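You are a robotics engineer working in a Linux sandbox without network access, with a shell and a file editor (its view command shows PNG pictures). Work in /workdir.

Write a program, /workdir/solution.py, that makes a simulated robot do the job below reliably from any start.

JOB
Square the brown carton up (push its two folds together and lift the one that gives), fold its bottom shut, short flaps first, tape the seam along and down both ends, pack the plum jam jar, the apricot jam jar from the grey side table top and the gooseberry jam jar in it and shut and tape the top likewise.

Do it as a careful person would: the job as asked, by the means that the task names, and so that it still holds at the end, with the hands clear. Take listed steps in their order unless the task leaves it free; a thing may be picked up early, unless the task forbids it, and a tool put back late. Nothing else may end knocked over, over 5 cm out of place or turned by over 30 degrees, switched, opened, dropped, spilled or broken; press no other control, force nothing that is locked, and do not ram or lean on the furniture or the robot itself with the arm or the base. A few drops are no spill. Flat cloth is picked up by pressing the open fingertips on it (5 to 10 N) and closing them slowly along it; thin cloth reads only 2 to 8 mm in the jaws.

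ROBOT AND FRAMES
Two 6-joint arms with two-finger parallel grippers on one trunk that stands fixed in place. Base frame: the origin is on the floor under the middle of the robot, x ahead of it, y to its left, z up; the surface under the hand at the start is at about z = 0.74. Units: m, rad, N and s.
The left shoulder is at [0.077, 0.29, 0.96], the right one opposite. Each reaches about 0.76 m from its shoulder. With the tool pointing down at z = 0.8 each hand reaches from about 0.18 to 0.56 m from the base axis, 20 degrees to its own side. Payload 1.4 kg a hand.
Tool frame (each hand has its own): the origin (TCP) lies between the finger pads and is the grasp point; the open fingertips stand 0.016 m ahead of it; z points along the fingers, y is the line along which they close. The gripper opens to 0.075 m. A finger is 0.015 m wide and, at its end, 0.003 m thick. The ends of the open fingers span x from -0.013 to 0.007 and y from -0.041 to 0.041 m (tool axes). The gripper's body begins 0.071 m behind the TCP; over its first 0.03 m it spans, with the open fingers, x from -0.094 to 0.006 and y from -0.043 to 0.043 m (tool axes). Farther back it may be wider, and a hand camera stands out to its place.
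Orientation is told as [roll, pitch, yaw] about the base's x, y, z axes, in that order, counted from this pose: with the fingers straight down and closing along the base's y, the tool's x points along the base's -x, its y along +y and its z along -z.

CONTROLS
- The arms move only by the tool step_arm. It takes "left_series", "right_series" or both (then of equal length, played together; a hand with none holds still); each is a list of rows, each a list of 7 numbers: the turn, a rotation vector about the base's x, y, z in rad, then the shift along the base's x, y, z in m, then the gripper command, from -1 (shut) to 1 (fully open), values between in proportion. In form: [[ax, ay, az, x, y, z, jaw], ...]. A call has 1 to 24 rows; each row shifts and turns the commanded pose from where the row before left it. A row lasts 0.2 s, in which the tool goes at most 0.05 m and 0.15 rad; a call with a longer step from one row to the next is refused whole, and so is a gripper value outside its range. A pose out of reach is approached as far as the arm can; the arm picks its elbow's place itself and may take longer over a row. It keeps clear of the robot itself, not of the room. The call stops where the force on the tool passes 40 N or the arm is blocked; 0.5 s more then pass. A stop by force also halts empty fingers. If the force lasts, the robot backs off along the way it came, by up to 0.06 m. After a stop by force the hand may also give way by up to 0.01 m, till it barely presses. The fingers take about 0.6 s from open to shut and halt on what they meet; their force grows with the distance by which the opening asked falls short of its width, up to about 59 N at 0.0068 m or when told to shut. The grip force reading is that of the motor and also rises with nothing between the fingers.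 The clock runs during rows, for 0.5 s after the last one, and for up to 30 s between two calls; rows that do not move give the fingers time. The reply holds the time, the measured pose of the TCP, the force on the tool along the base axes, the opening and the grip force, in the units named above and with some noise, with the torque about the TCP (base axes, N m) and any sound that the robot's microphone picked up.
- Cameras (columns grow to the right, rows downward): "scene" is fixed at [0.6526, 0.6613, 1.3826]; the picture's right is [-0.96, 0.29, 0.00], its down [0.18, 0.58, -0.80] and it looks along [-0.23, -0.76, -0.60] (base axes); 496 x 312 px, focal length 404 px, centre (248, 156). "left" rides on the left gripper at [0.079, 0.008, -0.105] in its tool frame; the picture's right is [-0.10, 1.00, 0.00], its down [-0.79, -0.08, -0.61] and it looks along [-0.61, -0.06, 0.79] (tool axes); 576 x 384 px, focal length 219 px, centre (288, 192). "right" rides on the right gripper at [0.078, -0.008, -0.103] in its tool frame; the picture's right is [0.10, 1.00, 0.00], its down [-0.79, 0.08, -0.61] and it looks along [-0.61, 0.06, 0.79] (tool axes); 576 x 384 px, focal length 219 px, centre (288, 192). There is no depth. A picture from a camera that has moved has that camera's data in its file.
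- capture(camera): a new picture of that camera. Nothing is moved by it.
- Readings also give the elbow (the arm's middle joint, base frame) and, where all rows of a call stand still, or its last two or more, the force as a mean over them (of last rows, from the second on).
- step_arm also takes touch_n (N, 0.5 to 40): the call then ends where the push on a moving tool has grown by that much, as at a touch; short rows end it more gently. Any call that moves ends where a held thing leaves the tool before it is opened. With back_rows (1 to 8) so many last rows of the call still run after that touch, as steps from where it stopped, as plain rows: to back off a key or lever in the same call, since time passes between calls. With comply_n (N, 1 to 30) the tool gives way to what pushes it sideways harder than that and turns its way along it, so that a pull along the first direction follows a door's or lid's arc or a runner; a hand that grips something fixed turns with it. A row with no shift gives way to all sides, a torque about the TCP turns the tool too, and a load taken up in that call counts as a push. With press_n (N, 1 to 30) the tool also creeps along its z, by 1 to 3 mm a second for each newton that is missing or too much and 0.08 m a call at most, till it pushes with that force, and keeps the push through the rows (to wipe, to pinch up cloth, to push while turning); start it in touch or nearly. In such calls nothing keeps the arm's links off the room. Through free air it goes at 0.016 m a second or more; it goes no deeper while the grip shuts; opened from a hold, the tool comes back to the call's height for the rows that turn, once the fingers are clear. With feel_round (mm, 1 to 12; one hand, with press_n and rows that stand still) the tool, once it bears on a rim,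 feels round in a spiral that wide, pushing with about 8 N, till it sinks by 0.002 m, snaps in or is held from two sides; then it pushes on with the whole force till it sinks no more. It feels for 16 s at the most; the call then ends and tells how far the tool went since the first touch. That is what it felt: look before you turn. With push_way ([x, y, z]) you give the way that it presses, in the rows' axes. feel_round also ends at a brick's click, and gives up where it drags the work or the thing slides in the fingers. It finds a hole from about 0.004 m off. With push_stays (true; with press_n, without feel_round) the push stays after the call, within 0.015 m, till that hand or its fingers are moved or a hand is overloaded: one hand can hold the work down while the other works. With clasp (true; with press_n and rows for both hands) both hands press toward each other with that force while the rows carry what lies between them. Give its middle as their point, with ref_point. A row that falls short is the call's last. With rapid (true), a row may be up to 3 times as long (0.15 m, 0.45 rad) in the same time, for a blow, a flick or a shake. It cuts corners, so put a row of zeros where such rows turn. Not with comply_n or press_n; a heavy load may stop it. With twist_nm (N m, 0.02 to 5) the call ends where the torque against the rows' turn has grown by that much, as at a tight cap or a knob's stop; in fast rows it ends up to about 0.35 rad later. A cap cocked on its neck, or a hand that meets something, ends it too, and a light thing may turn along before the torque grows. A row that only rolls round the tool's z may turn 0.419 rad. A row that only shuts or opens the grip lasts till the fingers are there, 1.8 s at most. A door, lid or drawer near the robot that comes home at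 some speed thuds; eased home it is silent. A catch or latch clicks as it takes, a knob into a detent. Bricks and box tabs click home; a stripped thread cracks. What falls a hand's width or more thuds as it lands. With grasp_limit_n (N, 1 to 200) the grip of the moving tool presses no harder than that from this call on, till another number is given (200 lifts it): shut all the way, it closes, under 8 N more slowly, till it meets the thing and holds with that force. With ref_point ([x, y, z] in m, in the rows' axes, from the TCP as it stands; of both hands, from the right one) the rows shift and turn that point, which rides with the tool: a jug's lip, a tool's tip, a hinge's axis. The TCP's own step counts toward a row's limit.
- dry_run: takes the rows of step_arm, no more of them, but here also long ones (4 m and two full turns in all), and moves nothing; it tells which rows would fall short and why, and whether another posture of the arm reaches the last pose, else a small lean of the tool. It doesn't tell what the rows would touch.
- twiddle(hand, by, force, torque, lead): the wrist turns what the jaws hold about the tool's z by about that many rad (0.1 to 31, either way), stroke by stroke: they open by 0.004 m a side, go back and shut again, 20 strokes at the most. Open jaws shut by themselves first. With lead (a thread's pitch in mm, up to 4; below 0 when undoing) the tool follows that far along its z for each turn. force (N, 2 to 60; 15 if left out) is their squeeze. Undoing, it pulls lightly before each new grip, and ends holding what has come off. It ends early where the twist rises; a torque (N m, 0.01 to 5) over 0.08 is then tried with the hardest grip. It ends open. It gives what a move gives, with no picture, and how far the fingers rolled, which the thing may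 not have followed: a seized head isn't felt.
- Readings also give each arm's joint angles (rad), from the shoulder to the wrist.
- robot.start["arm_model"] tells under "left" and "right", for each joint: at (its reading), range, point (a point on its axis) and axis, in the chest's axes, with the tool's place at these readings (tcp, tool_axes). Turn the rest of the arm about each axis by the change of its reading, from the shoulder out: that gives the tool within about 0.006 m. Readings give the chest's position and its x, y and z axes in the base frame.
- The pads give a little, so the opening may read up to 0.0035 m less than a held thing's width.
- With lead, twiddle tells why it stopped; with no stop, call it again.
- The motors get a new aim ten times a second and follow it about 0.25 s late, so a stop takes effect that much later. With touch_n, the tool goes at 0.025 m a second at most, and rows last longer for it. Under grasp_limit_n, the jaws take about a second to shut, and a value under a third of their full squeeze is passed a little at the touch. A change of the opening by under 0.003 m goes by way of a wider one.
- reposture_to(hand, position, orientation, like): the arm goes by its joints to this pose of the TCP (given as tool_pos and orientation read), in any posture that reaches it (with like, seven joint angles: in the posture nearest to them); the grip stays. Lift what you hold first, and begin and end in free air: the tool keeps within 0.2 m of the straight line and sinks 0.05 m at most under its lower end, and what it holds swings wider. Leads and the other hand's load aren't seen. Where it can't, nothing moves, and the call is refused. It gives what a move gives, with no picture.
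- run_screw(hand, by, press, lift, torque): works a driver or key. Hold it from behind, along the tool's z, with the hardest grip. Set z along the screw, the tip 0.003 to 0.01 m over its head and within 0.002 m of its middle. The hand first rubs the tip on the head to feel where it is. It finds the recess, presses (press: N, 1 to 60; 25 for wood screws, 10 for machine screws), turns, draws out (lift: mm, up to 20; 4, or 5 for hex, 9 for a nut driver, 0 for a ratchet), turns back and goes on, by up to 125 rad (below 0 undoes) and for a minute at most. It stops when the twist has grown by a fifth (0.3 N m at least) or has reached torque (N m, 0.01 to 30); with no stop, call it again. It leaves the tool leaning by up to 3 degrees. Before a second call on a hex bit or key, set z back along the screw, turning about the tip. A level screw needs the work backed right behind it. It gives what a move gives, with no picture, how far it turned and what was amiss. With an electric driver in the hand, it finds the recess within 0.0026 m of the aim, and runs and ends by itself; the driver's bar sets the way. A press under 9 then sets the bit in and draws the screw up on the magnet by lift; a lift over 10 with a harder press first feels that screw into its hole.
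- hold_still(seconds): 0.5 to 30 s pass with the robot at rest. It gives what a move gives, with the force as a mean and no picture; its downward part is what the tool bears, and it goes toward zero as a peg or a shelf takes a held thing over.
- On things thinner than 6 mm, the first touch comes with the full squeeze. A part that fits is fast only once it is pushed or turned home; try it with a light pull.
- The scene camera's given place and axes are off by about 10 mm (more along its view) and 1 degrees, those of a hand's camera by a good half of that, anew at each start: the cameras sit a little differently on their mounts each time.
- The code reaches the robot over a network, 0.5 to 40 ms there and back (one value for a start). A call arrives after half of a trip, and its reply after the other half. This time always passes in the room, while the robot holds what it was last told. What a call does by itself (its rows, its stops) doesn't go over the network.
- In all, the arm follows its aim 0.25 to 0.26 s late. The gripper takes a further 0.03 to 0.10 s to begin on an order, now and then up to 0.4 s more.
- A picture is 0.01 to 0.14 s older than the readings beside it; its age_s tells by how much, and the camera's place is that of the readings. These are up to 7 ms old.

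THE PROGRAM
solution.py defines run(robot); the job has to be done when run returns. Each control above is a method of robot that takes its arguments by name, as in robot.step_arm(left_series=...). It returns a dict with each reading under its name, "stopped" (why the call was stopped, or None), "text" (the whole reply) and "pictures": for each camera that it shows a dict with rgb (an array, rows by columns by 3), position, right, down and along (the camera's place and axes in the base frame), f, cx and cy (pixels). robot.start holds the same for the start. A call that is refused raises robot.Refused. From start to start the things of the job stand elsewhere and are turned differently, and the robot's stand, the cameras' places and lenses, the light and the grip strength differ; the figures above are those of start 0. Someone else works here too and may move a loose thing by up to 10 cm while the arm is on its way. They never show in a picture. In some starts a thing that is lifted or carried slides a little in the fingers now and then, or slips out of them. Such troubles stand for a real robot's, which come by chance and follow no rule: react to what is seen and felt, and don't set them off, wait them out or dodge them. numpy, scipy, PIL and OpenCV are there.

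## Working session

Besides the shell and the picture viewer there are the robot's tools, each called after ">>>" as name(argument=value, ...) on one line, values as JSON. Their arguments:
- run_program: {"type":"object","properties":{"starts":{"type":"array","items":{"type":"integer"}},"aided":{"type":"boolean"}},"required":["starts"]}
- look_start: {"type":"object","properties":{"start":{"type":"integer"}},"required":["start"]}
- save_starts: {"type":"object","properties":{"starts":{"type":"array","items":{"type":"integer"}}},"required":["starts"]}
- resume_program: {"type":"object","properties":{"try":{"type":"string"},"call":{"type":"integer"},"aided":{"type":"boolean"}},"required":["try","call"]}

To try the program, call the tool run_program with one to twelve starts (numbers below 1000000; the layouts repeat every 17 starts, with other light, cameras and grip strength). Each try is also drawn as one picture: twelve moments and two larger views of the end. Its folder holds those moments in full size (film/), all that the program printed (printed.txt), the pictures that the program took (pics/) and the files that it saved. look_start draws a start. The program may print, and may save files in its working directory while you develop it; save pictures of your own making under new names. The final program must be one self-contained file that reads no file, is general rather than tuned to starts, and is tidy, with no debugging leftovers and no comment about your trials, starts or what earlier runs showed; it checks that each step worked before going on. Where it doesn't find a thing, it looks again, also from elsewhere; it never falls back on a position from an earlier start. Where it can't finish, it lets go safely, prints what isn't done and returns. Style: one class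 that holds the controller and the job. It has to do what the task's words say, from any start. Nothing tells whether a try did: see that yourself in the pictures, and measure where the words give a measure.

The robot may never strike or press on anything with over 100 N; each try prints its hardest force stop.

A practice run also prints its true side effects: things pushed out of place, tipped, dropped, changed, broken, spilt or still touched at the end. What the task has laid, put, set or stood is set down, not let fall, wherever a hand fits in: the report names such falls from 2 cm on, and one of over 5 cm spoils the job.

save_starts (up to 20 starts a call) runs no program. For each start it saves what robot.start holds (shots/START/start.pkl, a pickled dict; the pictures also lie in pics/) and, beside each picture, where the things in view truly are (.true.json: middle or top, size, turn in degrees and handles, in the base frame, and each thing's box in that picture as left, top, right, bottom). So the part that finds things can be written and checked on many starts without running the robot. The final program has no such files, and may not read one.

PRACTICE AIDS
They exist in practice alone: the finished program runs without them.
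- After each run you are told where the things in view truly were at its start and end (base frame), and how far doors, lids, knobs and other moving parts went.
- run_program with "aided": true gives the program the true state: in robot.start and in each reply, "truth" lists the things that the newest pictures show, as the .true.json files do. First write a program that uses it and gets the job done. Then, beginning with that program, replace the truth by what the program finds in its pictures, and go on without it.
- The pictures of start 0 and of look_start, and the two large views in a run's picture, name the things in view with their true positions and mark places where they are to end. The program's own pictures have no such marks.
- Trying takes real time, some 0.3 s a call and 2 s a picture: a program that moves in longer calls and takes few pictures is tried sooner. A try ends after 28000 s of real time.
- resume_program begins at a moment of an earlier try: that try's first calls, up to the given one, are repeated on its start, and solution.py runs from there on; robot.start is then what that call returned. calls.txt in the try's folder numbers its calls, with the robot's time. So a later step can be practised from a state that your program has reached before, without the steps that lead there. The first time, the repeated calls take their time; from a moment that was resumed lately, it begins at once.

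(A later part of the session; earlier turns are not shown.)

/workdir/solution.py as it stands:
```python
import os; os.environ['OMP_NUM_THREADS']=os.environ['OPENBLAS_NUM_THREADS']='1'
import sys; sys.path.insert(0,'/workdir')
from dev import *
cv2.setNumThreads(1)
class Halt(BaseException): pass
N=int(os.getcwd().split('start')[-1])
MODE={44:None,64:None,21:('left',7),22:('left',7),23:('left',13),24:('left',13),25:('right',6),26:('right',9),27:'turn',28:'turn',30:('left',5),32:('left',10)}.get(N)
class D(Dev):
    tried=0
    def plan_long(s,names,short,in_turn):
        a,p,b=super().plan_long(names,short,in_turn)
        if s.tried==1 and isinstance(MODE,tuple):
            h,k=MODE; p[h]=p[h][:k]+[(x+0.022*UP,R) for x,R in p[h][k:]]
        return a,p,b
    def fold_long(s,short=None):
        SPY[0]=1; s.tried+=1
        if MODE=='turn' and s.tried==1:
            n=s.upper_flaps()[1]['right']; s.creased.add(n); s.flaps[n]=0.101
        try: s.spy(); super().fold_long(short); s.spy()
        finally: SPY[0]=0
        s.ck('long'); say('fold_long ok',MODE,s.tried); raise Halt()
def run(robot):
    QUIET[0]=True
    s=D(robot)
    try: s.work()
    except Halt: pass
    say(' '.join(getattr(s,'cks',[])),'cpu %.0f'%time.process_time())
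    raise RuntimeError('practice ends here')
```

```bash
cd /workdir; cp bak/solution_087.py solution.py; for n in 22 21 30; do echo "== $n"; sed -n '/slipped off/,$p' runs/090_start$n/log.txt | grep -E '^!|^long|carton True|truth.*res|^\[[0-9]+\] \|l|STOP|^stroke|out of' | awk '/truth/{if(t)next;t=1} !/truth/{t=0} {print}' | cut -c1-170 | head -34; done
```

```text
== 22
!375 the left finger slipped off its flap @strokes<fold_long<fold_long<shut_and_tape
[386]      carton True moved (-32,-59,0) y (0.00,0.00,-1.00) open 87.9 fb:89 lb:90 bb:8 rb:84
     truth 11 res 1.2 moved (2,-6,1) (0.0,-0.1,0.1) open 90.1 fb:49 lb:93 bb:6 rb:92
[404]      carton True moved (4,1,0) y (0.00,0.00,-1.00) open 87.5 fb:89 lb:90 bb:8 rb:83
     truth 12 res 1.1 moved (-4,-4,1) (-0.1,0.0,-0.1) open 87.9 fb:49 lb:93 bb:7 rb:92
long (9,90) True
stroke left ('back', 'bottom') (0.0,0.9,-1.0)
stroke right ('front', 'bottom') (0.5,0.2,1.0)
[415] |l tip(48.3,-73.5,126.9) e(-0.7,-0.4,0.0) r0 F(-0.1,0.1,0.0) w35.9
!420 a finger came down on the edge of a flap @straddle<fold_long<fold_long<shut_and_tape
[432]      carton True moved (0,2,0) y (0.00,0.00,-1.00) open 87.5 fb:90 lb:90 bb:10 rb:81
     truth 11 res 1.0 moved (-4,-3,1) (-0.1,0.0,0.8) open 87.2 fb:49 lb:93 bb:7 rb:92
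long (11,90) True
stroke left ('back', 'bottom') (0.0,0.9,-1.0)
stroke right ('front', 'bottom') (0.5,0.2,1.0)
[446] |l tip(49.5,-72.9,126.8) e(0.6,0.2,0.5) r0 F(0.4,-0.2,0.0) w36.0
!451 a finger came down on the edge of a flap @straddle<fold_long<fold_long<shut_and_tape
[463]      carton True moved (-4,7,0) y (0.00,0.00,-1.00) open 87.5 fb:89 lb:89 bb:11 rb:81
     truth 12 res 0.8 moved (-6,-2,1) (0.0,-0.1,-0.1) open 87.4 fb:49 lb:93 bb:7 rb:92 ft:2
long (11,89) True
stroke left ('back', 'bottom') (0.0,0.9,-1.0)
stroke right ('front', 'bottom') (0.5,0.2,1.0)
[477] |l tip(49.3,-71.5,125.4) e(0.5,1.7,-0.8) r0 F(-1.0,0.5,0.3) w36.0
!481 a finger came down on the edge of a flap @straddle<fold_long<fold_long<shut_and_tape
[493]      carton True moved (-7,8,0) y (0.00,0.00,-1.00) open 87.4 fb:89 lb:89 bb:9 rb:77
     truth 12 res 0.8 moved (-3,-4,1) (0.0,0.0,-0.4) open 87.3 fb:49 lb:93 bb:7 rb:92 ft:2
long (9,90) True
stroke left ('back', 'bottom') (0.0,0.9,-1.0)
stroke right ('front', 'bottom') (0.5,0.2,1.0)
[507] |l tip(49.2,-73.1,126.9) e(0.5,0.1,0.2) r0 F(-1.0,0.7,0.1) w36.0
!511 a finger came down on the edge of a flap @straddle<fold_long<fold_long<shut_and_tape
!375 the left finger slipped off its flap @strokes<fold_long<fold_long<shut_and_tape
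!420 a finger came down on the edge of a flap @straddle<fold_long<fold_long<shut_and_tape
!451 a finger came down on the edge of a flap @straddle<fold_long<fold_long<shut_and_tape
== 21
!350 the left finger slipped off its flap @strokes<fold_long<fold_long<shut_and_tape
[361]      carton True moved (-40,-56,0) y (0.00,0.00,-1.00) open 87.5 fb:90 lb:89 bb:8 rb:89
     truth 10 res 1.1 moved (-2,-4,1) (-0.1,-0.1,-2.3) open 91.5 fb:47 lb:93 bb:4 rb:92
[379]      carton True moved (2,2,0) y (0.00,0.00,-1.00) open 87.8 fb:90 lb:89 bb:8 rb:89
     truth 12 res 0.8 moved (3,-5,1) (0.0,0.0,2.3) open 89.3 fb:46 lb:93 bb:7 rb:92
long (8,90) True
stroke left ('back', 'bottom') (0.0,0.9,-1.0)
stroke right ('front', 'bottom') (0.5,0.2,1.0)
[395] |l tip(48.8,-72.6,126.8) e(-0.7,0.5,-0.3) r0 F(-0.7,0.2,-0.1) w36.5
!400 a finger came down on the edge of a flap @straddle<fold_long<fold_long<shut_and_tape
[412]      carton True moved (2,6,0) y (0.00,0.00,-1.00) open 87.5 fb:90 lb:89 bb:8 rb:89
     truth 11 res 1.3 moved (-3,0,1) (0.0,-0.1,-0.8) open 87.2 fb:47 lb:93 bb:7 rb:92
long (8,90) True
stroke left ('back', 'bottom') (0.0,0.9,-1.0)
stroke right ('front', 'bottom') (0.5,0.2,1.0)
[426] |l tip(49.6,-72.9,127.3) e(0.6,0.3,0.2) r0 F(-1.3,0.9,-0.1) w36.5
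!430 a finger came down on the edge of a flap @straddle<fold_long<fold_long<shut_and_tape
[442]      carton True moved (-10,3,0) y (0.00,0.00,-1.00) open 87.4 fb:50 lb:89 bb:7 rb:88
     truth 11 res 1.3 moved (-3,1,1) (-0.1,-0.1,-0.4) open 87.2 fb:47 lb:93 bb:7 rb:92 ft:2
long (8,50) True
stroke left ('back', 'bottom') (0.0,0.9,-1.0)
stroke right ('front', 'bottom') (0.5,0.2,1.0)
[459] |l tip(48.3,-71.7,126.6) e(-0.4,1.5,-0.6) r0 F(-0.4,0.0,-0.2) w36.5
     truth 11 res 1.3 moved (-1,1,1) (0.0,-0.1,-0.1) open 87.2 fb:52 lb:93 bb:7 rb:92
[530] |l tip(62.5,-54.6,76.2) e(3.8,1.7,0.3) r1 F(-2.7,12.5,-0.4) w26.5 |r tip(36.3,-49.1,55.1) e(-0.7,3.6,-0.9) r1 F(-0.7,14.5,1.5) w0.0
     truth 10 res 1.1 moved (-2,0,1) (-0.1,-0.1,0.8) open 87.2 fb:90 lb:93 bb:90 rb:92 ft:2
[534] |l tip(59.3,-52.1,76.1) e(0.6,4.2,0.3) r0 F(0.9,10.9,-0.2) w26.5
     truth 10 res 1.1 moved (-3,-1,1) (-0.1,0.0,0.8) open 87.2 fb:90 lb:94 bb:90 rb:92 ft:3
!350 the left finger slipped off its flap @strokes<fold_long<fold_long<shut_and_tape
!400 a finger came down on the edge of a flap @straddle<fold_long<fold_long<shut_and_tape
!430 a finger came down on the edge of a flap @straddle<fold_long<fold_long<shut_and_tape
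== 30
!341 the left finger slipped off its flap @strokes<fold_long<fold_long<shut_and_tape
[352]      carton True moved (-42,-54,0) y (0.00,0.00,-1.00) open 87.5 lb:90 bb:89 rb:88
     truth 12 res 1.2 moved (-6,5,1) (0.0,0.0,-0.4) open 91.0 lb:91 bb:41 rb:89
[358] |l tip(14.9,-95.4,2.0) e(0.6,0.1,0.4) r0 F(-0.4,-0.2,-0.1) w2.7
[369]      carton True moved (-6,8,0) y (0.00,0.00,-1.00) open 87.6 lb:90 bb:89 rb:89
     truth 12 res 1.1 moved (1,-4,1) (0.0,-0.1,-0.9) open 88.0 lb:91 bb:40 rb:89
long (2,90) True
stroke left ('front', 'bottom') (0.0,0.9,-1.0)
stroke right ('back', 'bottom') (0.5,0.2,1.0)
[380] |l tip(-55.4,-73.4,19.1) e(-0.4,-0.3,0.6) r0 F(0.7,0.4,-0.1) w36.2
!384 a finger came down on the edge of a flap @straddle<fold_long<fold_long<shut_and_tape
[396]      carton True moved (2,4,0) y (0.00,0.00,-1.00) open 87.4 fb:2 lb:90 bb:38 rb:90
     truth 11 res 1.1 moved (-1,-1,1) (0.0,-0.1,0.1) open 87.2 lb:91 bb:41 rb:89
long (3,39) True
stroke left ('front', 'bottom') (0.0,0.9,-1.0)
stroke right ('back', 'bottom') (0.5,0.2,1.0)
[413] |l tip(-53.7,-74.4,19.7) e(1.3,-1.2,0.7) r0 F(0.9,0.6,-0.1) w36.2
     truth 12 res 1.2 moved (-1,-1,1) (0.1,0.0,0.1) open 87.2 lb:91 bb:42 rb:89
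!478 the left finger slipped off its flap @strokes<fold_long<fold_long<shut_and_tape
[489]      carton True moved (5,3,0) y (0.00,0.00,-1.00) open 87.6 fb:35 lb:90 bb:90 rb:88
     truth 12 res 1.0 moved (0,3,1) (0.0,0.0,-0.1) open 87.2 fb:38 lb:91 bb:53 rb:89
long (35,90) False
stroke left ('front', 'bottom') (0.0,0.8,-1.0)
stroke right ('back', 'bottom') (0.5,0.2,1.0)
     truth 12 res 1.3 moved (-1,3,1) (0.1,0.0,0.0) open 87.2 fb:41 lb:91 bb:53 rb:89
[564] |l tip(-67.5,-53.5,69.1) e(-2.5,2.3,-2.9) r1 F(0.1,10.0,0.5) w26.2 |r tip(-43.6,-49.3,90.3) e(-0.8,3.3,-1.6) r0 F(1.1,14.2,-1.1) w0.0
     truth 10 res 0.9 moved (-10,5,1) (-0.1,-0.1,5.2) open 87.3 fb:90 lb:91 bb:90 rb:90 ft:3
[568] |l tip(-65.3,-50.0,70.1) e(-0.3,5.8,-1.9) r1 F(0.0,12.8,0.2) w26.2
     truth 10 res 0.9 moved (-13,2,1) (0.0,0.1,5.1) open 87.3 fb:90 lb:91 bb:53 rb:90 bt:2
!341 the left finger slipped off its flap @strokes<fold_long<fold_long<shut_and_tape
!384 a finger came down on the edge of a flap @straddle<fold_long<fold_long<shut_and_tape
!478 the left finger slipped off its flap @strokes<fold_long<fold_long<shut_and_tape
```

```bash
cd /workdir; sed -n '/CK gun/,/!340/p' runs/090_start23/log.txt | grep -v '^\[[0-9]*\] |' | cut -c1-170 | tail -42; sed -n '/def place_flat/,/def plan_station/p' src/h_layout.py | head -70
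```

```text
!228 the gooseberry slipped out of the fingers @travel<move_jar
     lw:2 | F (2,0,0) -149.0 0 
[234]      jar gooseberry False (0.00,0.00) err(3,9,-5) tilt 0 
[241]      jar gooseberry True (1.91,0.42) err(-2,-3,0) tilt 0 
move gooseberry left (0.7, 0.04, 0) (0.634,0.157,0.740) (0.257,-0.270,0.740) L (0.01,-0.13,0.00)
[246]      jar gooseberry True (0.98,0.42) err(-9,-6,4) tilt 0 
[257]      jar gooseberry True (1.00,0.42) err(-1,-2,2) tilt 0 
move plum left (0.7, 0.04, 0) (0.581,0.239,0.734) (0.642,0.190,0.740) L (-0.58,-0.07,0.00)
[262]      jar plum True (1.00,0.42) err(7,-4,-8) tilt 0 
[275]      jar plum True (1.00,0.30) err(3,-10,-5) tilt 0 
move plum left (1.15, 0.055, 0.005) (0.628,0.194,0.735) (0.266,-0.375,0.740) L (0.09,-0.07,0.00)
[279]      jar plum False (0.00,0.00) err(3,-10,-5) tilt 0 
[286]      jar plum True (1.61,0.42) err(-2,-7,0) tilt 0 
[301]      jar plum True (1.00,0.15) err(-13,85,3) tilt 0 
drag carton left (0.048,0.000,0.000) 0.00 score 1.37
     confirm the carton left 91255 0.02
     fit 0.956
[317]      carton True moved (-3,2,0) y (0.47,-0.88,0.00) open 2.0 
     truth 11 res 1.0 moved (-1,3,0) (0.0,0.0,0.0) open 2.0 
CK placed call 318 t 526 cpu 38
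  no choice left feasible per column [156 150 156] all 150 of 234
   best room {'counter': '(1,-7,1)'}
Trying again: the lower flap is out of reach.
!318 the lower flap is out of reach @choose<plan_pin<push_fold<square_up
     lw:2 | F (0,-3,0) -155.0 0 old
     fit 0.955
[328]      carton True moved (0,1,0) y (0.47,-0.88,0.00) open 2.0 
     truth 10 res 1.0 moved (-1,1,0) (0.0,0.1,0.2) open 2.0 
CK placed call 329 t 539 cpu 39
  no choice left feasible per column [155 148 155] all 148 of 234
   best room {'counter': '(0,-8,0)'}
Trying again: the lower flap is out of reach.
!329 the lower flap is out of reach @choose<plan_pin<push_fold<square_up
     lw:2 | F (0,-2,0) -155.0 0 old
     fit 0.957
[339]      carton True moved (-1,-1,0) y (0.47,-0.88,0.00) open 2.0 
     truth 11 res 1.0 moved (-1,3,0) (0.0,0.0,0.1) open 2.0 
CK placed call 340 t 553 cpu 40
  no choice left feasible per column [156 149 156] all 149 of 234
   best room {'counter': '(1,-6,1)'}
Trying again: the lower flap is out of reach.
!340 the lower flap is out of reach @choose<plan_pin<push_fold<square_up
    def place_flat(self):
        for _ in range(6):
            by = self.plan_flat()
            self.clear_jars(by)
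            if np.linalg.norm(by) < 0.021:
                return
            by = by / np.ceil(np.linalg.norm(by) / 0.17)
            self.drag('carton', self.at(0.02, 0, 0.01), by + 0.008 * unit(by), 0.0, 4.0, 0.075)
            self.origin = self.origin + by
            self.refind_carton()
        raise Unfinished('the flat carton could not be dragged into reach')
```

```bash
cd /workdir && ls && cmp solution.py bak/solution_087.py && echo same && diff -r src bak/src_087 | head -400
```

```text
__pycache__
all.py
an1.py
an2.py
an3.py
an4.py
an5.py
an6.py
an7.py
an8.py
bak
body.py
build.py
data.py
dev.py
e1.py
e2.py
ed.py
header.txt
lay.py
lib.py
log.txt
lv.py
model.py
mont.py
off.py
ov.py
pics
rd.py
runs
shots
solution.py
src
start0
t1.py
t10.py
t11.py
t12.py
t13.py
t14.py
t15.py
t16.py
t17.py
t18.py
t19.py
t2.py
t20.py
t21.py
t22.py
t23.py
t24.py
t25.py
t26.py
t27.py
t28.py
t29.py
t3.py
t30.py
t31.py
t32.py
t33.py
t34.py
t35.py
t36.py
t37.py
t38.py
t39.py
t4.py
t40.py
t41.py
t42.py
t43.py
t44.py
t45.py
t46.py
t47.py
t48.py
t49.py
t5.py
t50.py
t51.py
t52.py
t53.py
t54.py
t55.py
t56.py
t6.py
t7.py
t8.py
t9.py
tips.py
v
viz.py
vw.py
same
diff -r src/b_things.py bak/src_087/b_things.py
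7,8d6
< LONG_STROKES = {'right': (-5, 0, 6, 12, 18, 25, 33, 42, 50, 58, 66, 77, 88),
<                 'left': (-5, 0, 6, 12, 18, 25, 33, 40, 42, 42, 43, 48, 55, 62, 69, 76, 83, 90)}
diff -r src/c_motion.py bak/src_087/c_motion.py
31c31
<         self.obstacles, self.jars, self.packed, self.creased, self.taped = {}, {}, set(), set(), set()
---
>         self.obstacles, self.jars, self.packed, self.taped = {}, {}, set(), set()
diff -r src/e_flaps.py bak/src_087/e_flaps.py
16,18d15
<     def rest_angle(self, name):
<         return max(self.flaps.get(name, 0), 0) if name in self.creased else 0.0
< 
31c28
<         i = self.choose(f'the {" ".join(name)} flap', hand, p, R, cost, np.max(widths), 0.006, tips=False, other=other,
---
>         i = self.choose(f'the {" ".join(name)} flap', hand, p, R, cost, PADS_APART, 0.006, tips=False, other=other,
47,50c44,47
<     def flap_pushes(self, names, angles, rests, force):
<         """The pushes that hold flaps at some angles off their rests. Those of two hands cancel, so that the carton stays put."""
<         shares = {h: np.interp((angles[h] - rests[h]) / (1 + rests[h] / 0.4), np.radians([-5, 0, 6, 20]), [0, 0.2, 0.6, 1]) for h in names}
<         pushes = {h: force * shares[h] * self.flap_axes(names[h], angles[h])[:, 2] for h in names}
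---
>     def flap_pushes(self, names, angles, force):
>         """The pushes that hold flaps at some angles. Those of two hands cancel, so that the carton stays put."""
>         pushes = {h: force * np.interp(angles[h], np.radians([-5, 0, 6, 20]), [0, 0.2, 0.6, 1]) * self.flap_axes(names[h], angles[h])[:, 2]
>                   for h in names}
70,71d66
<         bent = {h: self.rest_angle(names[h]) / SPRINGBACK for h in names}
<         self.creased.update(names.values())
73c68
<             planned = self.flap_pushes(names, {h: angles[h][k] for h in names}, {h: angles[h][1] for h in names}, force)
---
>             planned = self.flap_pushes(names, {h: angles[h][k] for h in names}, force)
81,82d75
<                     if reached(h, k) > max(angles[h][k], bent[h] + 0.17) + 0.3:
<                         raise Slipped(f'the {h} finger slipped off its flap')
92c85
<             self.flaps.update({names[h]: SPRINGBACK * max(angles[h][k], bent[h]) for h in names})
---
>             self.flaps.update({names[h]: SPRINGBACK * angles[h][k] for h in names})
142,147c135,141
<     def plan_long(self, names, short, in_turn):
<         """The angles and poses of both hands' strokes on the long flaps, and the poses at which the left hand braces the carton first."""
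<         way = self.seam()[1]
<         rests = {h: self.rest_angle(name) * in_turn for h, name in names.items()}
<         near, far = (rests[h] + np.radians(steps) * (1 - rests[h] / (np.pi / 2) * (np.array(steps) > 0)) for h, steps in LONG_STROKES.items())
<         wait = len(near) * in_turn
---
>     def fold_long(self, short=None):
>         """Fold both long flaps, the near one ahead, and keep them down under the two fingertips of the left hand.
>         A short flap that would spring up is first pressed down, till the near flap covers it."""
>         names, way = self.upper_flaps()[1], self.seam()[1]
>         near = np.radians([-5, 0, 6, 12, 18, 25, 33, 42, 50, 58, 66, 77, 88])
>         far = np.radians([-5, 0, 6, 12, 18, 25, 33, 40, 42, 42, 43, 48, 55, 62, 69, 76, 83, 90])
>         wait = len(near) if short else 0
152,160c146,150
<         at_root = np.arange(len(far) + (0 if short else wait)) < (0 if short else wait)
<         held = np.r_[[far[1]] * at_root.sum(), far]
<         flaps.update({names['right']: np.maximum(angles['right'][-len(held):], 0), names['left']: np.maximum(held, 0)})
<         left = self.plan_stroke('left', names['left'], held, np.where(at_root, 0.055, 0.065)[:, None] * way,
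<                                 (0.0, -sense * sideways[:, None], flip[:, None]), np.abs(sideways - 0.9), flaps, None,
<                                 np.where(at_root, 0.025, 0.057)[:, None], np.where(at_root, BRACE, PADS_APART))
<         bracing, plans['left'] = left[:-len(far)], left[-len(far):]
<         other = np.array([self.aim['left']] * (wait - len(bracing)) + [self.posture('left', *pose) for pose in left])
<         flaps.update({names['right']: np.maximum(angles['right'], 0), names['left']: np.maximum(np.r_[[far[1]] * wait, far], 0)})
---
>         flaps.update({names['right']: np.maximum(angles['right'][wait:], 0), names['left']: np.maximum(far, 0)})
>         plans['left'] = self.plan_stroke('left', names['left'], far, 0.065 * way,
>                                          (0.0, -sense * sideways[:, None], flip[:, None]), np.abs(sideways - 0.9), flaps)
>         other = np.array([self.aim['left']] * wait + [self.posture('left', *pose) for pose in plans['left']])
>         flaps.update({names['right']: np.maximum(angles['right'], 0), names['left']: np.r_[np.zeros(wait), np.maximum(far, 0)]})
168,179c158,160
<             flaps.update({names['right']: np.maximum(near, 0) * (near < 0.9), names['left']: far[1]})
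<             bracing = self.plan_pressing(short, flaps, np.array([self.posture('right', *pose) for pose in plans['right'][:wait]]))
<         return angles, plans, bracing
< 
<     def fold_long(self, short=None):
<         """Fold both long flaps, the near one ahead, and keep them down under the two fingertips of the left hand.
<         They are folded in turn, the left hand bracing the carton first, where a short flap has to be pressed down
<         till the near flap covers it, or where they are bent unevenly, so that the pushes on them would not cancel."""
<         names, across = self.upper_flaps()[1], np.cross(self.seam()[1], UP)
<         rests = [self.rest_angle(name) for name in names.values()]
<         in_turn = bool(short) or bool(max(rests) > 0.1 and min(rests) < 0.6); print('long',f(np.degrees(rests)),in_turn)
<         angles, plans, bracing = self.plan_long(names, short, in_turn)
---
>             flaps.update({names['right']: np.maximum(near, 0) * (near < 0.9), names['left']: 0.0})
>             pressing = self.plan_pressing(short, flaps, np.array([self.posture('right', *pose) for pose in plans['right'][:wait]]))
>         across = np.cross(way, UP)
181c162
<             self.travel('left', *bracing[0], jaw=jaw_for(BRACE))
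---
>             self.travel('left', *pressing[0], jaw=jaw_for(BRACE))
183,184c164,165
<             self.go(left=bracing[1:2], step=0.007)
<             self.go(left=bracing[2:], step=0.005, pushes={'left': -5 * UP})
---
>             self.go(left=pressing[1:2], step=0.007)
>             self.go(left=pressing[2:], step=0.005, pushes={'left': -5 * UP})
187,191c168
<         elif in_turn:
<             self.straddle({'left': plans['left']})
<             self.go(left=bracing[:1], step=0.005, jaws={'left': jaw_for(BRACE)})
<             self.settle('left', tries=2); self.show('left')
<         moving, first = {h: names[h] for h in (('right',) if in_turn else HANDS)}, len(LONG_STROKES['right'])
---
>         moving = {h: names[h] for h in (('right',) if short else HANDS)}
193c170
<         self.strokes(moving, angles, plans, 7.0, range(1, first), in_turn)
---
>         self.strokes(moving, angles, plans, 7.0, range(1, len(near)), bool(short))
196,197d172
<         if in_turn:
<             self.stay(2, pushes={'left': np.zeros(3)})
199c174,175
<             self.go(left=bracing[1::-1], step=0.008)
---
>             self.stay(2, pushes={'left': np.zeros(3)})
>             self.go(left=pressing[1::-1], step=0.008)
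201,205c177,178
<         elif in_turn:
<             self.go(left=plans['left'][:1], step=0.005, jaws={'left': jaw_for(PADS_APART)})
<             self.settle('left', tries=2)
<         self.stay(3, pushes={'right': -17 * UP + 3.5 * across})
<         self.strokes({'left': names['left']}, angles, plans, 7.0, range(1 if in_turn else first, len(angles['left']) - 1))
---
>             self.stay(3, pushes={'right': -17 * UP + 3.5 * across})
>         self.strokes({'left': names['left']}, angles, plans, 7.0, range(len(near) - wait + bool(short), len(far) - 1))
diff -r src/k_job.py bak/src_087/k_job.py
51,53c51,53
<         resumed = ('front', end) in self.creased or ('back', end) in self.creased
<         self.stand_at_station(end, 0.04 if resumed else 0.025)
<         if not resumed:
---
>         folded = {hand: self.flaps.get(name, 0) > 0.45 for hand, name in self.upper_flaps()[1].items()}
>         if not any(folded.values()):
>             self.stand_at_station(end, 0.025)
61,62c61
<         short, long = (flaps['left'] for flaps in self.upper_flaps())
<         self.fold_long(short if self.packed and self.rest_angle(long) < 0.45 else None)
---
>         self.fold_long(self.upper_flaps()[0]['left'] if self.packed and not folded['left'] else None)
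```

```bash
cd /workdir && cat src/e_flaps.py && cat src/k_job.py
```

```text
    # ------------------------------------------------------------ flaps

    def seam(self):
        """Middle of the upper face, and the direction along it from the right hand's end to the left hand's."""
        along = self.axes[:, 0]
        return self.middle() + (DEEP + CARD) / 2 * UP, along * np.sign(along @ (shoulder('left') - self.middle()))

    def upper_flaps(self):
        """The short flaps and the long flaps that are uppermost, each by the hand that folds it."""
        end, way = 'top' if self.axes[2, 1] > 0 else 'bottom', self.seam()[1]
        short = sorted(('left', 'right'), key=lambda wall: self.panel(wall)[1][:, 2] @ way)
        long = sorted(('front', 'back'), key=lambda wall: self.panel(wall)[1][:, 2] @ np.cross(way, UP))
        return [{hand: (wall, end) for hand, wall in zip(HANDS, walls)} for walls in (short, long)]

    def rest_angle(self, name):
        return max(self.flaps.get(name, 0), 0) if name in self.creased else 0.0

    def flap_axes(self, name, angle):
        return self.axes @ carton_panels(self.opening, {name: angle})[name][1]

    def plan_stroke(self, hand, name, angles, aside, leans, cost, flaps, other=None, radius=0.057, widths=PADS_APART):
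        """Poses at which the outer pad holds a flap at each angle. The candidates (rows) lean ahead and sideways."""
        along, _, inward = self.panel(name[0])[1].T
        origin, axes = carton_panels(self.opening, {name: angles})[name][:2]
        _, out, inner = np.moveaxis(self.axes @ axes, -1, 0)
        ahead, sideways, flip = (np.broadcast_to(a, (len(cost), len(angles)))[..., None] for a in leans)
        R = frame(np.tan(ahead) * inward + np.tan(sideways) * along - UP, y=flip * (inward * np.cos(ahead) + UP * np.sin(ahead)))
        lead = CARD / 2 + 0.008 * np.abs(np.sum(R[..., 0] * inner, -1)) + 0.003 * np.maximum(-np.sum(flip * R[..., 1] * inner, -1), 0)
        p = self.at(*origin) + radius * out + aside - lead[..., None] * inner - spin(R, TIP - flip * Y * np.reshape(widths, (-1, 1)) / 2)
        i = self.choose(f'the {" ".join(name)} flap', hand, p, R, cost, np.max(widths), 0.006, tips=False, other=other,
                        flaps=flaps, ignore=['arm'] if other is None else [])
        print('stroke',hand,name,f(np.r_[ahead[i,-1],sideways[i,-1],flip[i,-1]],1))
        return list(zip(p[i], R[i]))

    def straddle(self, plans):
        """Bring the fingers down wide on both sides of upright flaps, and narrow them for the stroke."""
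        for hand, ((p, R), *_) in plans.items():
            self.travel(hand, p + 0.035 * UP, R, jaw=jaw_for(0.056))
        self.confirm_carton(hand)
        self.go(**{h: plan[:1] for h, plan in plans.items()}, step=0.007)
        if max((self.pose(h)[0] - self.aimed(h)[0]) @ UP for h in plans) > 0.008:
            raise Unfinished('a finger came down on the edge of a flap')
        self.settle(*plans)
        self.stay(3, jaws={h: jaw_for(PADS_APART) for h in plans})

    def flap_pushes(self, names, angles, rests, force):
        """The pushes that hold flaps at some angles off their rests. Those of two hands cancel, so that the carton stays put."""
        shares = {h: np.interp((angles[h] - rests[h]) / (1 + rests[h] / 0.4), np.radians([-5, 0, 6, 20]), [0, 0.2, 0.6, 1]) for h in names}
        pushes = {h: force * shares[h] * self.flap_axes(names[h], angles[h])[:, 2] for h in names}
        if len(names) == 2:
            h = max(names, key=angles.get)
            out, limit = self.flap_axes(names[h], angles[h])[:, 1], 0.45 * np.linalg.norm(pushes[h])
            pushes[h] = pushes[h] + out * np.clip(-sum(pushes.values())[:2] @ out[:2] / (out[:2] @ out[:2] + 0.1), -limit, limit)
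            levers = {h: self.aimed(h)[0] + self.aimed(h)[1] @ TIP - self.middle() for h in names}
            twist = sum(np.cross(levers[h], pushes[h])[2] for h in names)
            apart = sum(abs(levers[h] @ self.panel(names[h][0])[1][:, 2]) for h in names)
            for h in names:
                limit = 0.3 * np.linalg.norm(pushes[h])
                pushes[h] = pushes[h] + np.cross(UP, self.panel(names[h][0])[1][:, 2]) * np.clip(twist / apart, -limit, limit)
        return pushes

    def strokes(self, names, angles, plans, force, steps, braced=False):
        """Push flaps through planned steps. The hands wait for each other, and add to their pushes what they lag.
        Where the left hand braces the carton, it pushes back against the right one."""
        def reached(hand, k):
            return angles[hand][k] - self.lag(hand) @ self.flap_axes(names[hand], angles[hand][k])[:, 2] / 0.057

        extra, bearing_down = {h: np.zeros(3) for h in names}, self.push['left'] * UP
        bent = {h: self.rest_angle(names[h]) / SPRINGBACK for h in names}
        self.creased.update(names.values())
        for k in steps:
            planned = self.flap_pushes(names, {h: angles[h][k] for h in names}, {h: angles[h][1] for h in names}, force)
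            for _ in range(6):
                poses, pushes = {h: plans[h][k:k + 1] for h in names}, {h: planned[h] + extra[h] for h in names}
                if braced:
                    poses['left'], pushes['left'] = [self.aimed('left')], bearing_down - pushes['right'] * (0.85, 0.85, 0)
                self.go(**poses, step=0.004, pushes=pushes)
                print('   ',k,*['%s %d>%d'%(h[0],np.degrees(angles[h][k]),np.degrees(reached(h,k)))+f(self.lag(h)@self.flap_axes(names[h],angles[h][k])*1000)+f(extra[h]@self.flap_axes(names[h],angles[h][k]),1) for h in names],f(self.lag('left')@self.axes*1000) if braced else '',file=LOG); self.probe(names)
                for h in names:
                    if reached(h, k) > max(angles[h][k], bent[h] + 0.17) + 0.3:
                        raise Slipped(f'the {h} finger slipped off its flap')
                    extra[h] += 0.7 * self.missing_push(h)
                    extra[h] /= max(1, np.linalg.norm(extra[h]) / (0.9 * force + 2))
                late = any(reached(h, k) < min(angles[h][k] - 0.08, 1.36) for h in names)
                if not late and all(np.linalg.norm(self.lag(h)) < 0.008 or angles[h][k] > 1.3 for h in names):
                    break
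            if late:
                self.stay(2, pushes={h: np.zeros(3) for h in HANDS})
                self.back_out(angles, {h: plans[h] for h in names}, k)
                raise Unfinished('a flap does not give')
            self.flaps.update({names[h]: SPRINGBACK * max(angles[h][k], bent[h]) for h in names})

    def back_out(self, angles, plans, k):
        """Go back from a step of the stroke as far as the flaps spring back, and lift the fingers off them."""
        sprung = max(min(np.searchsorted(angles[h], SPRINGBACK * angles[h][k]) for h in plans) - 1, 0)
        self.go(**{h: plan[sprung:k + 1][::-1] + [(plan[sprung][0] + 0.015 * UP, plan[sprung][1])] for h, plan in plans.items()},
                step=0.008, pushes={h: np.zeros(3) for h in plans})

    def fold_short(self):
        """Fold both short flaps at once. They spring half way back."""
        names = self.upper_flaps()[0]
        angles = np.radians([-5, 0, 6, 13, 20, 28, 37, 47, 58, 70, 80, 90, 99])
        flaps, plans, other = {name: np.maximum(angles, 0) for name in names.values()}, {}, None
        for hand in ('right', 'left'):
            ahead, sideways, flip = grid(np.arange(0.2, 1.05, 0.1) if hand == 'left' else [0.0], np.arange(-0.9, 0.91, 0.1), (-1, 1))
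            aside = np.clip(0.05 * (self.opening - np.pi / 2), -0.01, 0.01) * self.panel(names[hand][0])[1][:, 0]
            plans[hand] = self.plan_stroke(hand, names[hand], angles, aside, (ahead[:, None], sideways[:, None], flip[:, None]),
                                           np.abs(ahead - 0.6) + 0.5 * np.abs(sideways), flaps, other)
            other = np.array([self.posture(hand, *pose) for pose in plans[hand]])
        self.straddle(plans)
        self.strokes(names, {h: angles for h in HANDS}, plans, 4.5, range(1, len(angles)))
        self.back_out({h: angles for h in HANDS}, plans, len(angles) - 2)

    def overfold(self, name):
        """Pinch a half folded short flap against its wall, so far that it springs back to shut."""
        along, _, inward = self.panel(name[0])[1].T
        angles = np.radians([40, 55, 70, 85, 100, 115, 130, 140, 155])
        radii = vec(0.065, 0.06, 0.06, 0.06, 0.06, 0.058, 0.055, 0.052, 0.05)
        reach, heights = radii * np.sin(angles), radii * np.cos(angles) + 0.003
        widths = np.minimum(0.075, reach + CARD + vec(1, 1, 1, 1, 1, 0.01, 0.004, 0, 0))
        sideways, flip, ease = grid(np.arange(-0.3, 0.31, 0.1), (-1, 1), np.arange(0, 0.5, 0.1))
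        R = frame(np.tan(sideways)[:, None] * along - UP, y=flip[:, None] * inward)[:, None]
        tips = (self.panel(name)[0] + (reach + CARD / 2)[:, None] * inward + heights[:, None] * UP
                + 0.035 * np.sign(R[..., 0] @ along)[..., None] * along)
        outward = unit(np.cross(tips - shoulder('right'), UP)) * (ease[:, None] * np.maximum(heights, 0) / heights[0])[..., None]
        R = turn(outward) @ R
        p = tips - spin(R, TIP + (flip[:, None] * widths / 2)[..., None] * Y)
        i = self.choose(f'the {" ".join(name)} flap', 'right', p, R, np.abs(sideways) + 0.7 * ease, 0.075, ignore=['carton'])
        path = list(zip(p[i], R[i])); print('pinch',sideways[i],flip[i],ease[i])
        self.travel('right', path[0][0] + 0.005 * UP, path[0][1], jaw=1.0)
        self.go(right=path[:1], step=0.008)
        self.settle('right')
        self.go(right=path[1:5], step=0.005, pushes={'right': -3 * UP})
        for pose, width, force in zip(path[5:], widths[5:], (3, 3, 1.5, 1.5)):
            self.go(right=[pose], step=0.005, jaws={'right': jaw_for(width)}, pushes={'right': -force * UP}, rest=1)
        self.robot.hold_still(seconds=20)
        self.go(right=path[4:5], step=0.008, jaws={'right': 1.0}, pushes={'right': np.zeros(3)})
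        self.go(right=[path[2], (path[0][0] + 0.005 * UP, path[0][1])], step=0.012)
        self.flaps[name] = np.pi / 2

    def plan_long(self, names, short, in_turn):
        """The angles and poses of both hands' strokes on the long flaps, and the poses at which the left hand braces the carton first."""
        way = self.seam()[1]
        rests = {h: self.rest_angle(name) * in_turn for h, name in names.items()}
        near, far = (rests[h] + np.radians(steps) * (1 - rests[h] / (np.pi / 2) * (np.array(steps) > 0)) for h, steps in LONG_STROKES.items())
        wait = len(near) * in_turn
        angles = {'right': np.r_[near, [np.pi / 2] * (wait + len(far) - len(near))], 'left': far}
        flaps, plans = {short: np.radians(106)} if short else {}, {}
        sense = np.sign(self.panel(names['left'][0])[1][:, 0] @ way)
        sideways, flip = grid(np.arange(0.4, 1.15, 0.1), (-1, 1))
        at_root = np.arange(len(far) + (0 if short else wait)) < (0 if short else wait)
        held = np.r_[[far[1]] * at_root.sum(), far]
        flaps.update({names['right']: np.maximum(angles['right'][-len(held):], 0), names['left']: np.maximum(held, 0)})
        left = self.plan_stroke('left', names['left'], held, np.where(at_root, 0.055, 0.065)[:, None] * way,
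                                (0.0, -sense * sideways[:, None], flip[:, None]), np.abs(sideways - 0.9), flaps, None,
                                np.where(at_root, 0.025, 0.057)[:, None], np.where(at_root, BRACE, PADS_APART))
        bracing, plans['left'] = left[:-len(far)], left[-len(far):]
        other = np.array([self.aim['left']] * (wait - len(bracing)) + [self.posture('left', *pose) for pose in left])
        flaps.update({names['right']: np.maximum(angles['right'], 0), names['left']: np.maximum(np.r_[[far[1]] * wait, far], 0)})
        ahead, sideways, flip = grid(np.arange(0.2, 1.05, 0.1), np.arange(-0.3, 0.71, 0.1), (-1, 1))
        share = np.interp(angles['right'], np.radians([0, 60]), [0.3, 1])
        plans['right'] = self.plan_stroke('right', names['right'], angles['right'], (0.02 if short else 0.037) * way,
                                          (ahead[:, None] * share, -sense * sideways[:, None], flip[:, None]),
                                          np.abs(ahead - 0.5) + np.abs(sideways - (0.4 if short else 0.2)), flaps, other, 0.054,
                                          np.where(angles['right'] < np.pi / 2, PADS_APART, 0))
        if short:
            flaps.update({names['right']: np.maximum(near, 0) * (near < 0.9), names['left']: far[1]})
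            bracing = self.plan_pressing(short, flaps, np.array([self.posture('right', *pose) for pose in plans['right'][:wait]]))
        return angles, plans, bracing

    def fold_long(self, short=None):
        """Fold both long flaps, the near one ahead, and keep them down under the two fingertips of the left hand.
        They are folded in turn, the left hand bracing the carton first, where a short flap has to be pressed down
        till the near flap covers it, or where they are bent unevenly, so that the pushes on them would not cancel."""
        names, across = self.upper_flaps()[1], np.cross(self.seam()[1], UP)
        rests = [self.rest_angle(name) for name in names.values()]
        in_turn = bool(short) or bool(max(rests) > 0.1 and min(rests) < 0.6); print('long',f(np.degrees(rests)),in_turn)
        angles, plans, bracing = self.plan_long(names, short, in_turn)
        if short:
            self.travel('left', *bracing[0], jaw=jaw_for(BRACE))
            self.confirm_carton('left')
            self.go(left=bracing[1:2], step=0.007)
            self.go(left=bracing[2:], step=0.005, pushes={'left': -5 * UP})
            self.stay(4, pushes={'left': -14 * UP - across}); self.show('left')
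            self.flaps[short] = np.pi / 2
        elif in_turn:
            self.straddle({'left': plans['left']})
            self.go(left=bracing[:1], step=0.005, jaws={'left': jaw_for(BRACE)})
            self.settle('left', tries=2); self.show('left')
        moving, first = {h: names[h] for h in (('right',) if in_turn else HANDS)}, len(LONG_STROKES['right'])
        self.straddle({h: plans[h] for h in moving})
        self.strokes(moving, angles, plans, 7.0, range(1, first), in_turn)
        self.go(right=plans['right'][-1:], step=0.003, jaws={'right': -1.0}, pushes={'right': -9 * UP + 2 * across})
        self.flaps[names['right']] = np.pi / 2
        if in_turn:
            self.stay(2, pushes={'left': np.zeros(3)})
        if short:
            self.go(left=bracing[1::-1], step=0.008)
            self.straddle({'left': plans['left']})
        elif in_turn:
            self.go(left=plans['left'][:1], step=0.005, jaws={'left': jaw_for(PADS_APART)})
            self.settle('left', tries=2)
        self.stay(3, pushes={'right': -17 * UP + 3.5 * across})
        self.strokes({'left': names['left']}, angles, plans, 7.0, range(1 if in_turn else first, len(angles['left']) - 1))
        self.go(left=plans['left'][-1:], step=0.003, pushes={'left': -13 * UP}, rest=1); self.show(*HANDS); self.spy('left')
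        if self.lag('left') @ UP > 0.014:
            raise Unfinished('the left hand did not come to rest on the shut flaps')
        self.flaps[names['left']] = np.pi / 2
        p, R = plans['right'][-1]
        self.go(right=[(p - 0.06 * R[:, 2], R)], step=0.01, pushes={'right': np.zeros(3)})
        p, R = plans['left'][-1]
        turns = turn(np.arange(0, 0.6, 0.05)[:, None] * unit(np.cross(R[:, 2], -UP))) @ R
        places = p + R @ TIP - turns @ TIP
        i = self.choose('the seam', 'left', places[:, None], turns[:, None], 3 * np.abs(turns[:, 2, 2] + 0.89), PADS_APART, ignore=['carton', 'arm']); print('steep',np.arccos(-turns[i,2,2]))
        self.go(left=[(places[i], turns[i])], swing=0.05); self.show('left')

    def plan_pressing(self, name, flaps, other):
        """Poses at which the left fingers, astride the far flap, take a half folded short flap down onto the jars,
        and then brace the carton: the inner finger on that flap, the outer one on the far wall."""
        way, angles = self.seam()[1], np.radians([25, 25, 50, 70, 90, 106])
        across = np.cross(way, UP)
        off = SHORT / 2 + CARD - BRACE / 2 + vec(1, 1, 1, 0.7, 0.3, 0) * (BRACE - CARD) / 2
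        tips = self.panel(name)[0] + 0.05 * self.flap_axes(name, angles)[..., 1] + off[:, None] * across + 0.005 * UP
        tips[0] += 0.035 * UP
        tilt, flip = grid(np.arange(0.1, 0.9, 0.1), (-1, 1))
        R = frame(-np.tan(tilt)[:, None] * way - UP, y=flip[:, None] * across)[:, None]
        p = tips[np.minimum(np.arange(len(other)), len(tips) - 1)] - R @ TIP
        i = self.choose(f'the {" ".join(name)} flap', 'left', p, R, 2 * np.abs(tilt - 0.35), BRACE, 0.012, tips=False, other=other, flaps=flaps)
        print('press',tilt[i],flip[i])
        return [(tip - R[i, 0] @ TIP, R[i, 0]) for tip in tips]

    # ------------------------------------------------------------ the job

    def nearer(self, point):
        return min(HANDS, key=lambda hand: np.linalg.norm(self.aimed(hand)[0] - point))

    def recover(self, hands=HANDS):
        """Get clear after a step that failed, and set down what is held. Both hands stop pushing at once."""
        for hand in hands:
            if self.held[hand] and self.held[hand]['name'] == 'carton':
                self.let_go(hand)
            self.aim[hand], self.trim[hand] = self.joints(hand), np.zeros(6)
        self.stay(3, pushes={hand: np.zeros(3) for hand in hands})
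        for hand in hands:
            self.withdraw(hand)
        self.idle = {hand for hand in hands if not self.held[hand]}
        for hand in hands:
            if self.held[hand]:
                self.put_back(hand)

    def persist(self, step, look, tries=3, hands=HANDS):
        """Do a step. If it fails, get clear, look at how things are now and do it again."""
        for attempt in range(tries):
            try:
                if attempt:
                    self.recover(hands)
                    look()
                return step()
            except Unfinished as trouble:
                if attempt == tries - 1:
                    raise
                print(f'Trying again: {trouble}.'); self.trouble(trouble)

    def stand_at_station(self, end, within=0.012):
        """Stand the carton with one end up where both hands can work on it."""
        for _ in range(5):
            upright = self.axes[2, 1] * (1 if end == 'top' else -1)
            askew = (bearing(self.axes[:, 0]) - self.station[1] + np.pi / 2) % np.pi - np.pi / 2
            if upright > 0.9 and np.linalg.norm((self.middle() - self.station[0])[:2]) < within and abs(askew) < 5 * within:
                self.tumbled = False
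                return
            if upright < -0.9:
                self.turn_over()
            else:
                self.carry_carton(end, *self.station)
            self.refind_carton()
        raise Unfinished(f'the carton could not be stood {end} up')

    def shut_and_tape(self, end):
        """Fold the flaps of one end, short ones first, and tape the seam. Over the jars only one short flap can be folded deep."""
        resumed = ('front', end) in self.creased or ('back', end) in self.creased
        self.stand_at_station(end, 0.04 if resumed else 0.025)
        if not resumed:
            self.fold_short()
            self.refind_carton(); self.ck('short')
            for hand in ('right',) if self.packed else ('right', 'left'):
                self.park('left')
                self.overfold(self.upper_flaps()[0][hand])
                self.refind_carton()
        self.persist(self.ready_gun, self.refind_gun); self.ck('overfolded')
        short, long = (flaps['left'] for flaps in self.upper_flaps())
        self.fold_long(short if self.packed and self.rest_angle(long) < 0.45 else None)
        self.refind_carton(('right', 'right')); self.ck('long')
        self.persist(self.take_gun, self.ready_gun, hands=('right',))
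        self.tape_seam()
        self.put_back('right'); self.ck('laid')
        self.check_tape()
        self.flaps.update({(wall, end): np.pi / 2 for wall in WALLS})
        self.taped.add(end)

    def refind_for_packing(self, name):
        self.refind_carton()
        if name not in self.packed:
            self.refind_jar(name, self.nearer(self.jars[name]))

    def steps(self):
        """The job's steps: what each is called, the step itself, how to look before another try, and how many tries it has."""
        return [('finding the things', self.find_things, lambda: None, 3),
                ('turning the tape gun to hand', self.ready_gun, self.refind_gun, 3),
                ('squaring the carton', self.square_up, self.refind_carton, 6),
                ('standing it bottom up', partial(self.stand_at_station, 'bottom'), self.refind_carton, 4),
                ('shutting and taping the bottom', partial(self.shut_and_tape, 'bottom'), self.refind_carton, 5),
                ('turning the carton over', partial(self.stand_at_station, 'top'), self.refind_carton, 4),
                *[(f'packing the {name} jam jar', partial(self.pack_jar, name), partial(self.refind_for_packing, name), 6)
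                  for name in JARS],
                ('looking at the packed carton', self.refind_carton, lambda: None, 2),
                ('shutting and taping the top', partial(self.shut_and_tape, 'top'), self.refind_carton, 5)]

    def work(self):
        """Do the job. Where it can't be finished, let go safely and tell what is left."""
        steps = self.steps()
        try:
            while steps:
                self.persist(*steps[0][1:]); self.ck(steps[0][0])
                del steps[0]
            print(f'Done: the carton holds {len(self.packed)} jars and is taped at both ends.')
        except Exception as trouble:
            print(f'Stopped: {trouble}. Not done: {", ".join(step[0] for step in steps)}.'); self.trouble(trouble)
        for finish in [self.recover] * bool(steps) + [partial(self.park, hand) for hand in HANDS]:
            try:
                finish()
            except (Unfinished, self.robot.Refused) as trouble:
                print(f'The hands may not be clear: {trouble}.')


def run(robot):
    CartonPacker(robot).work()
```

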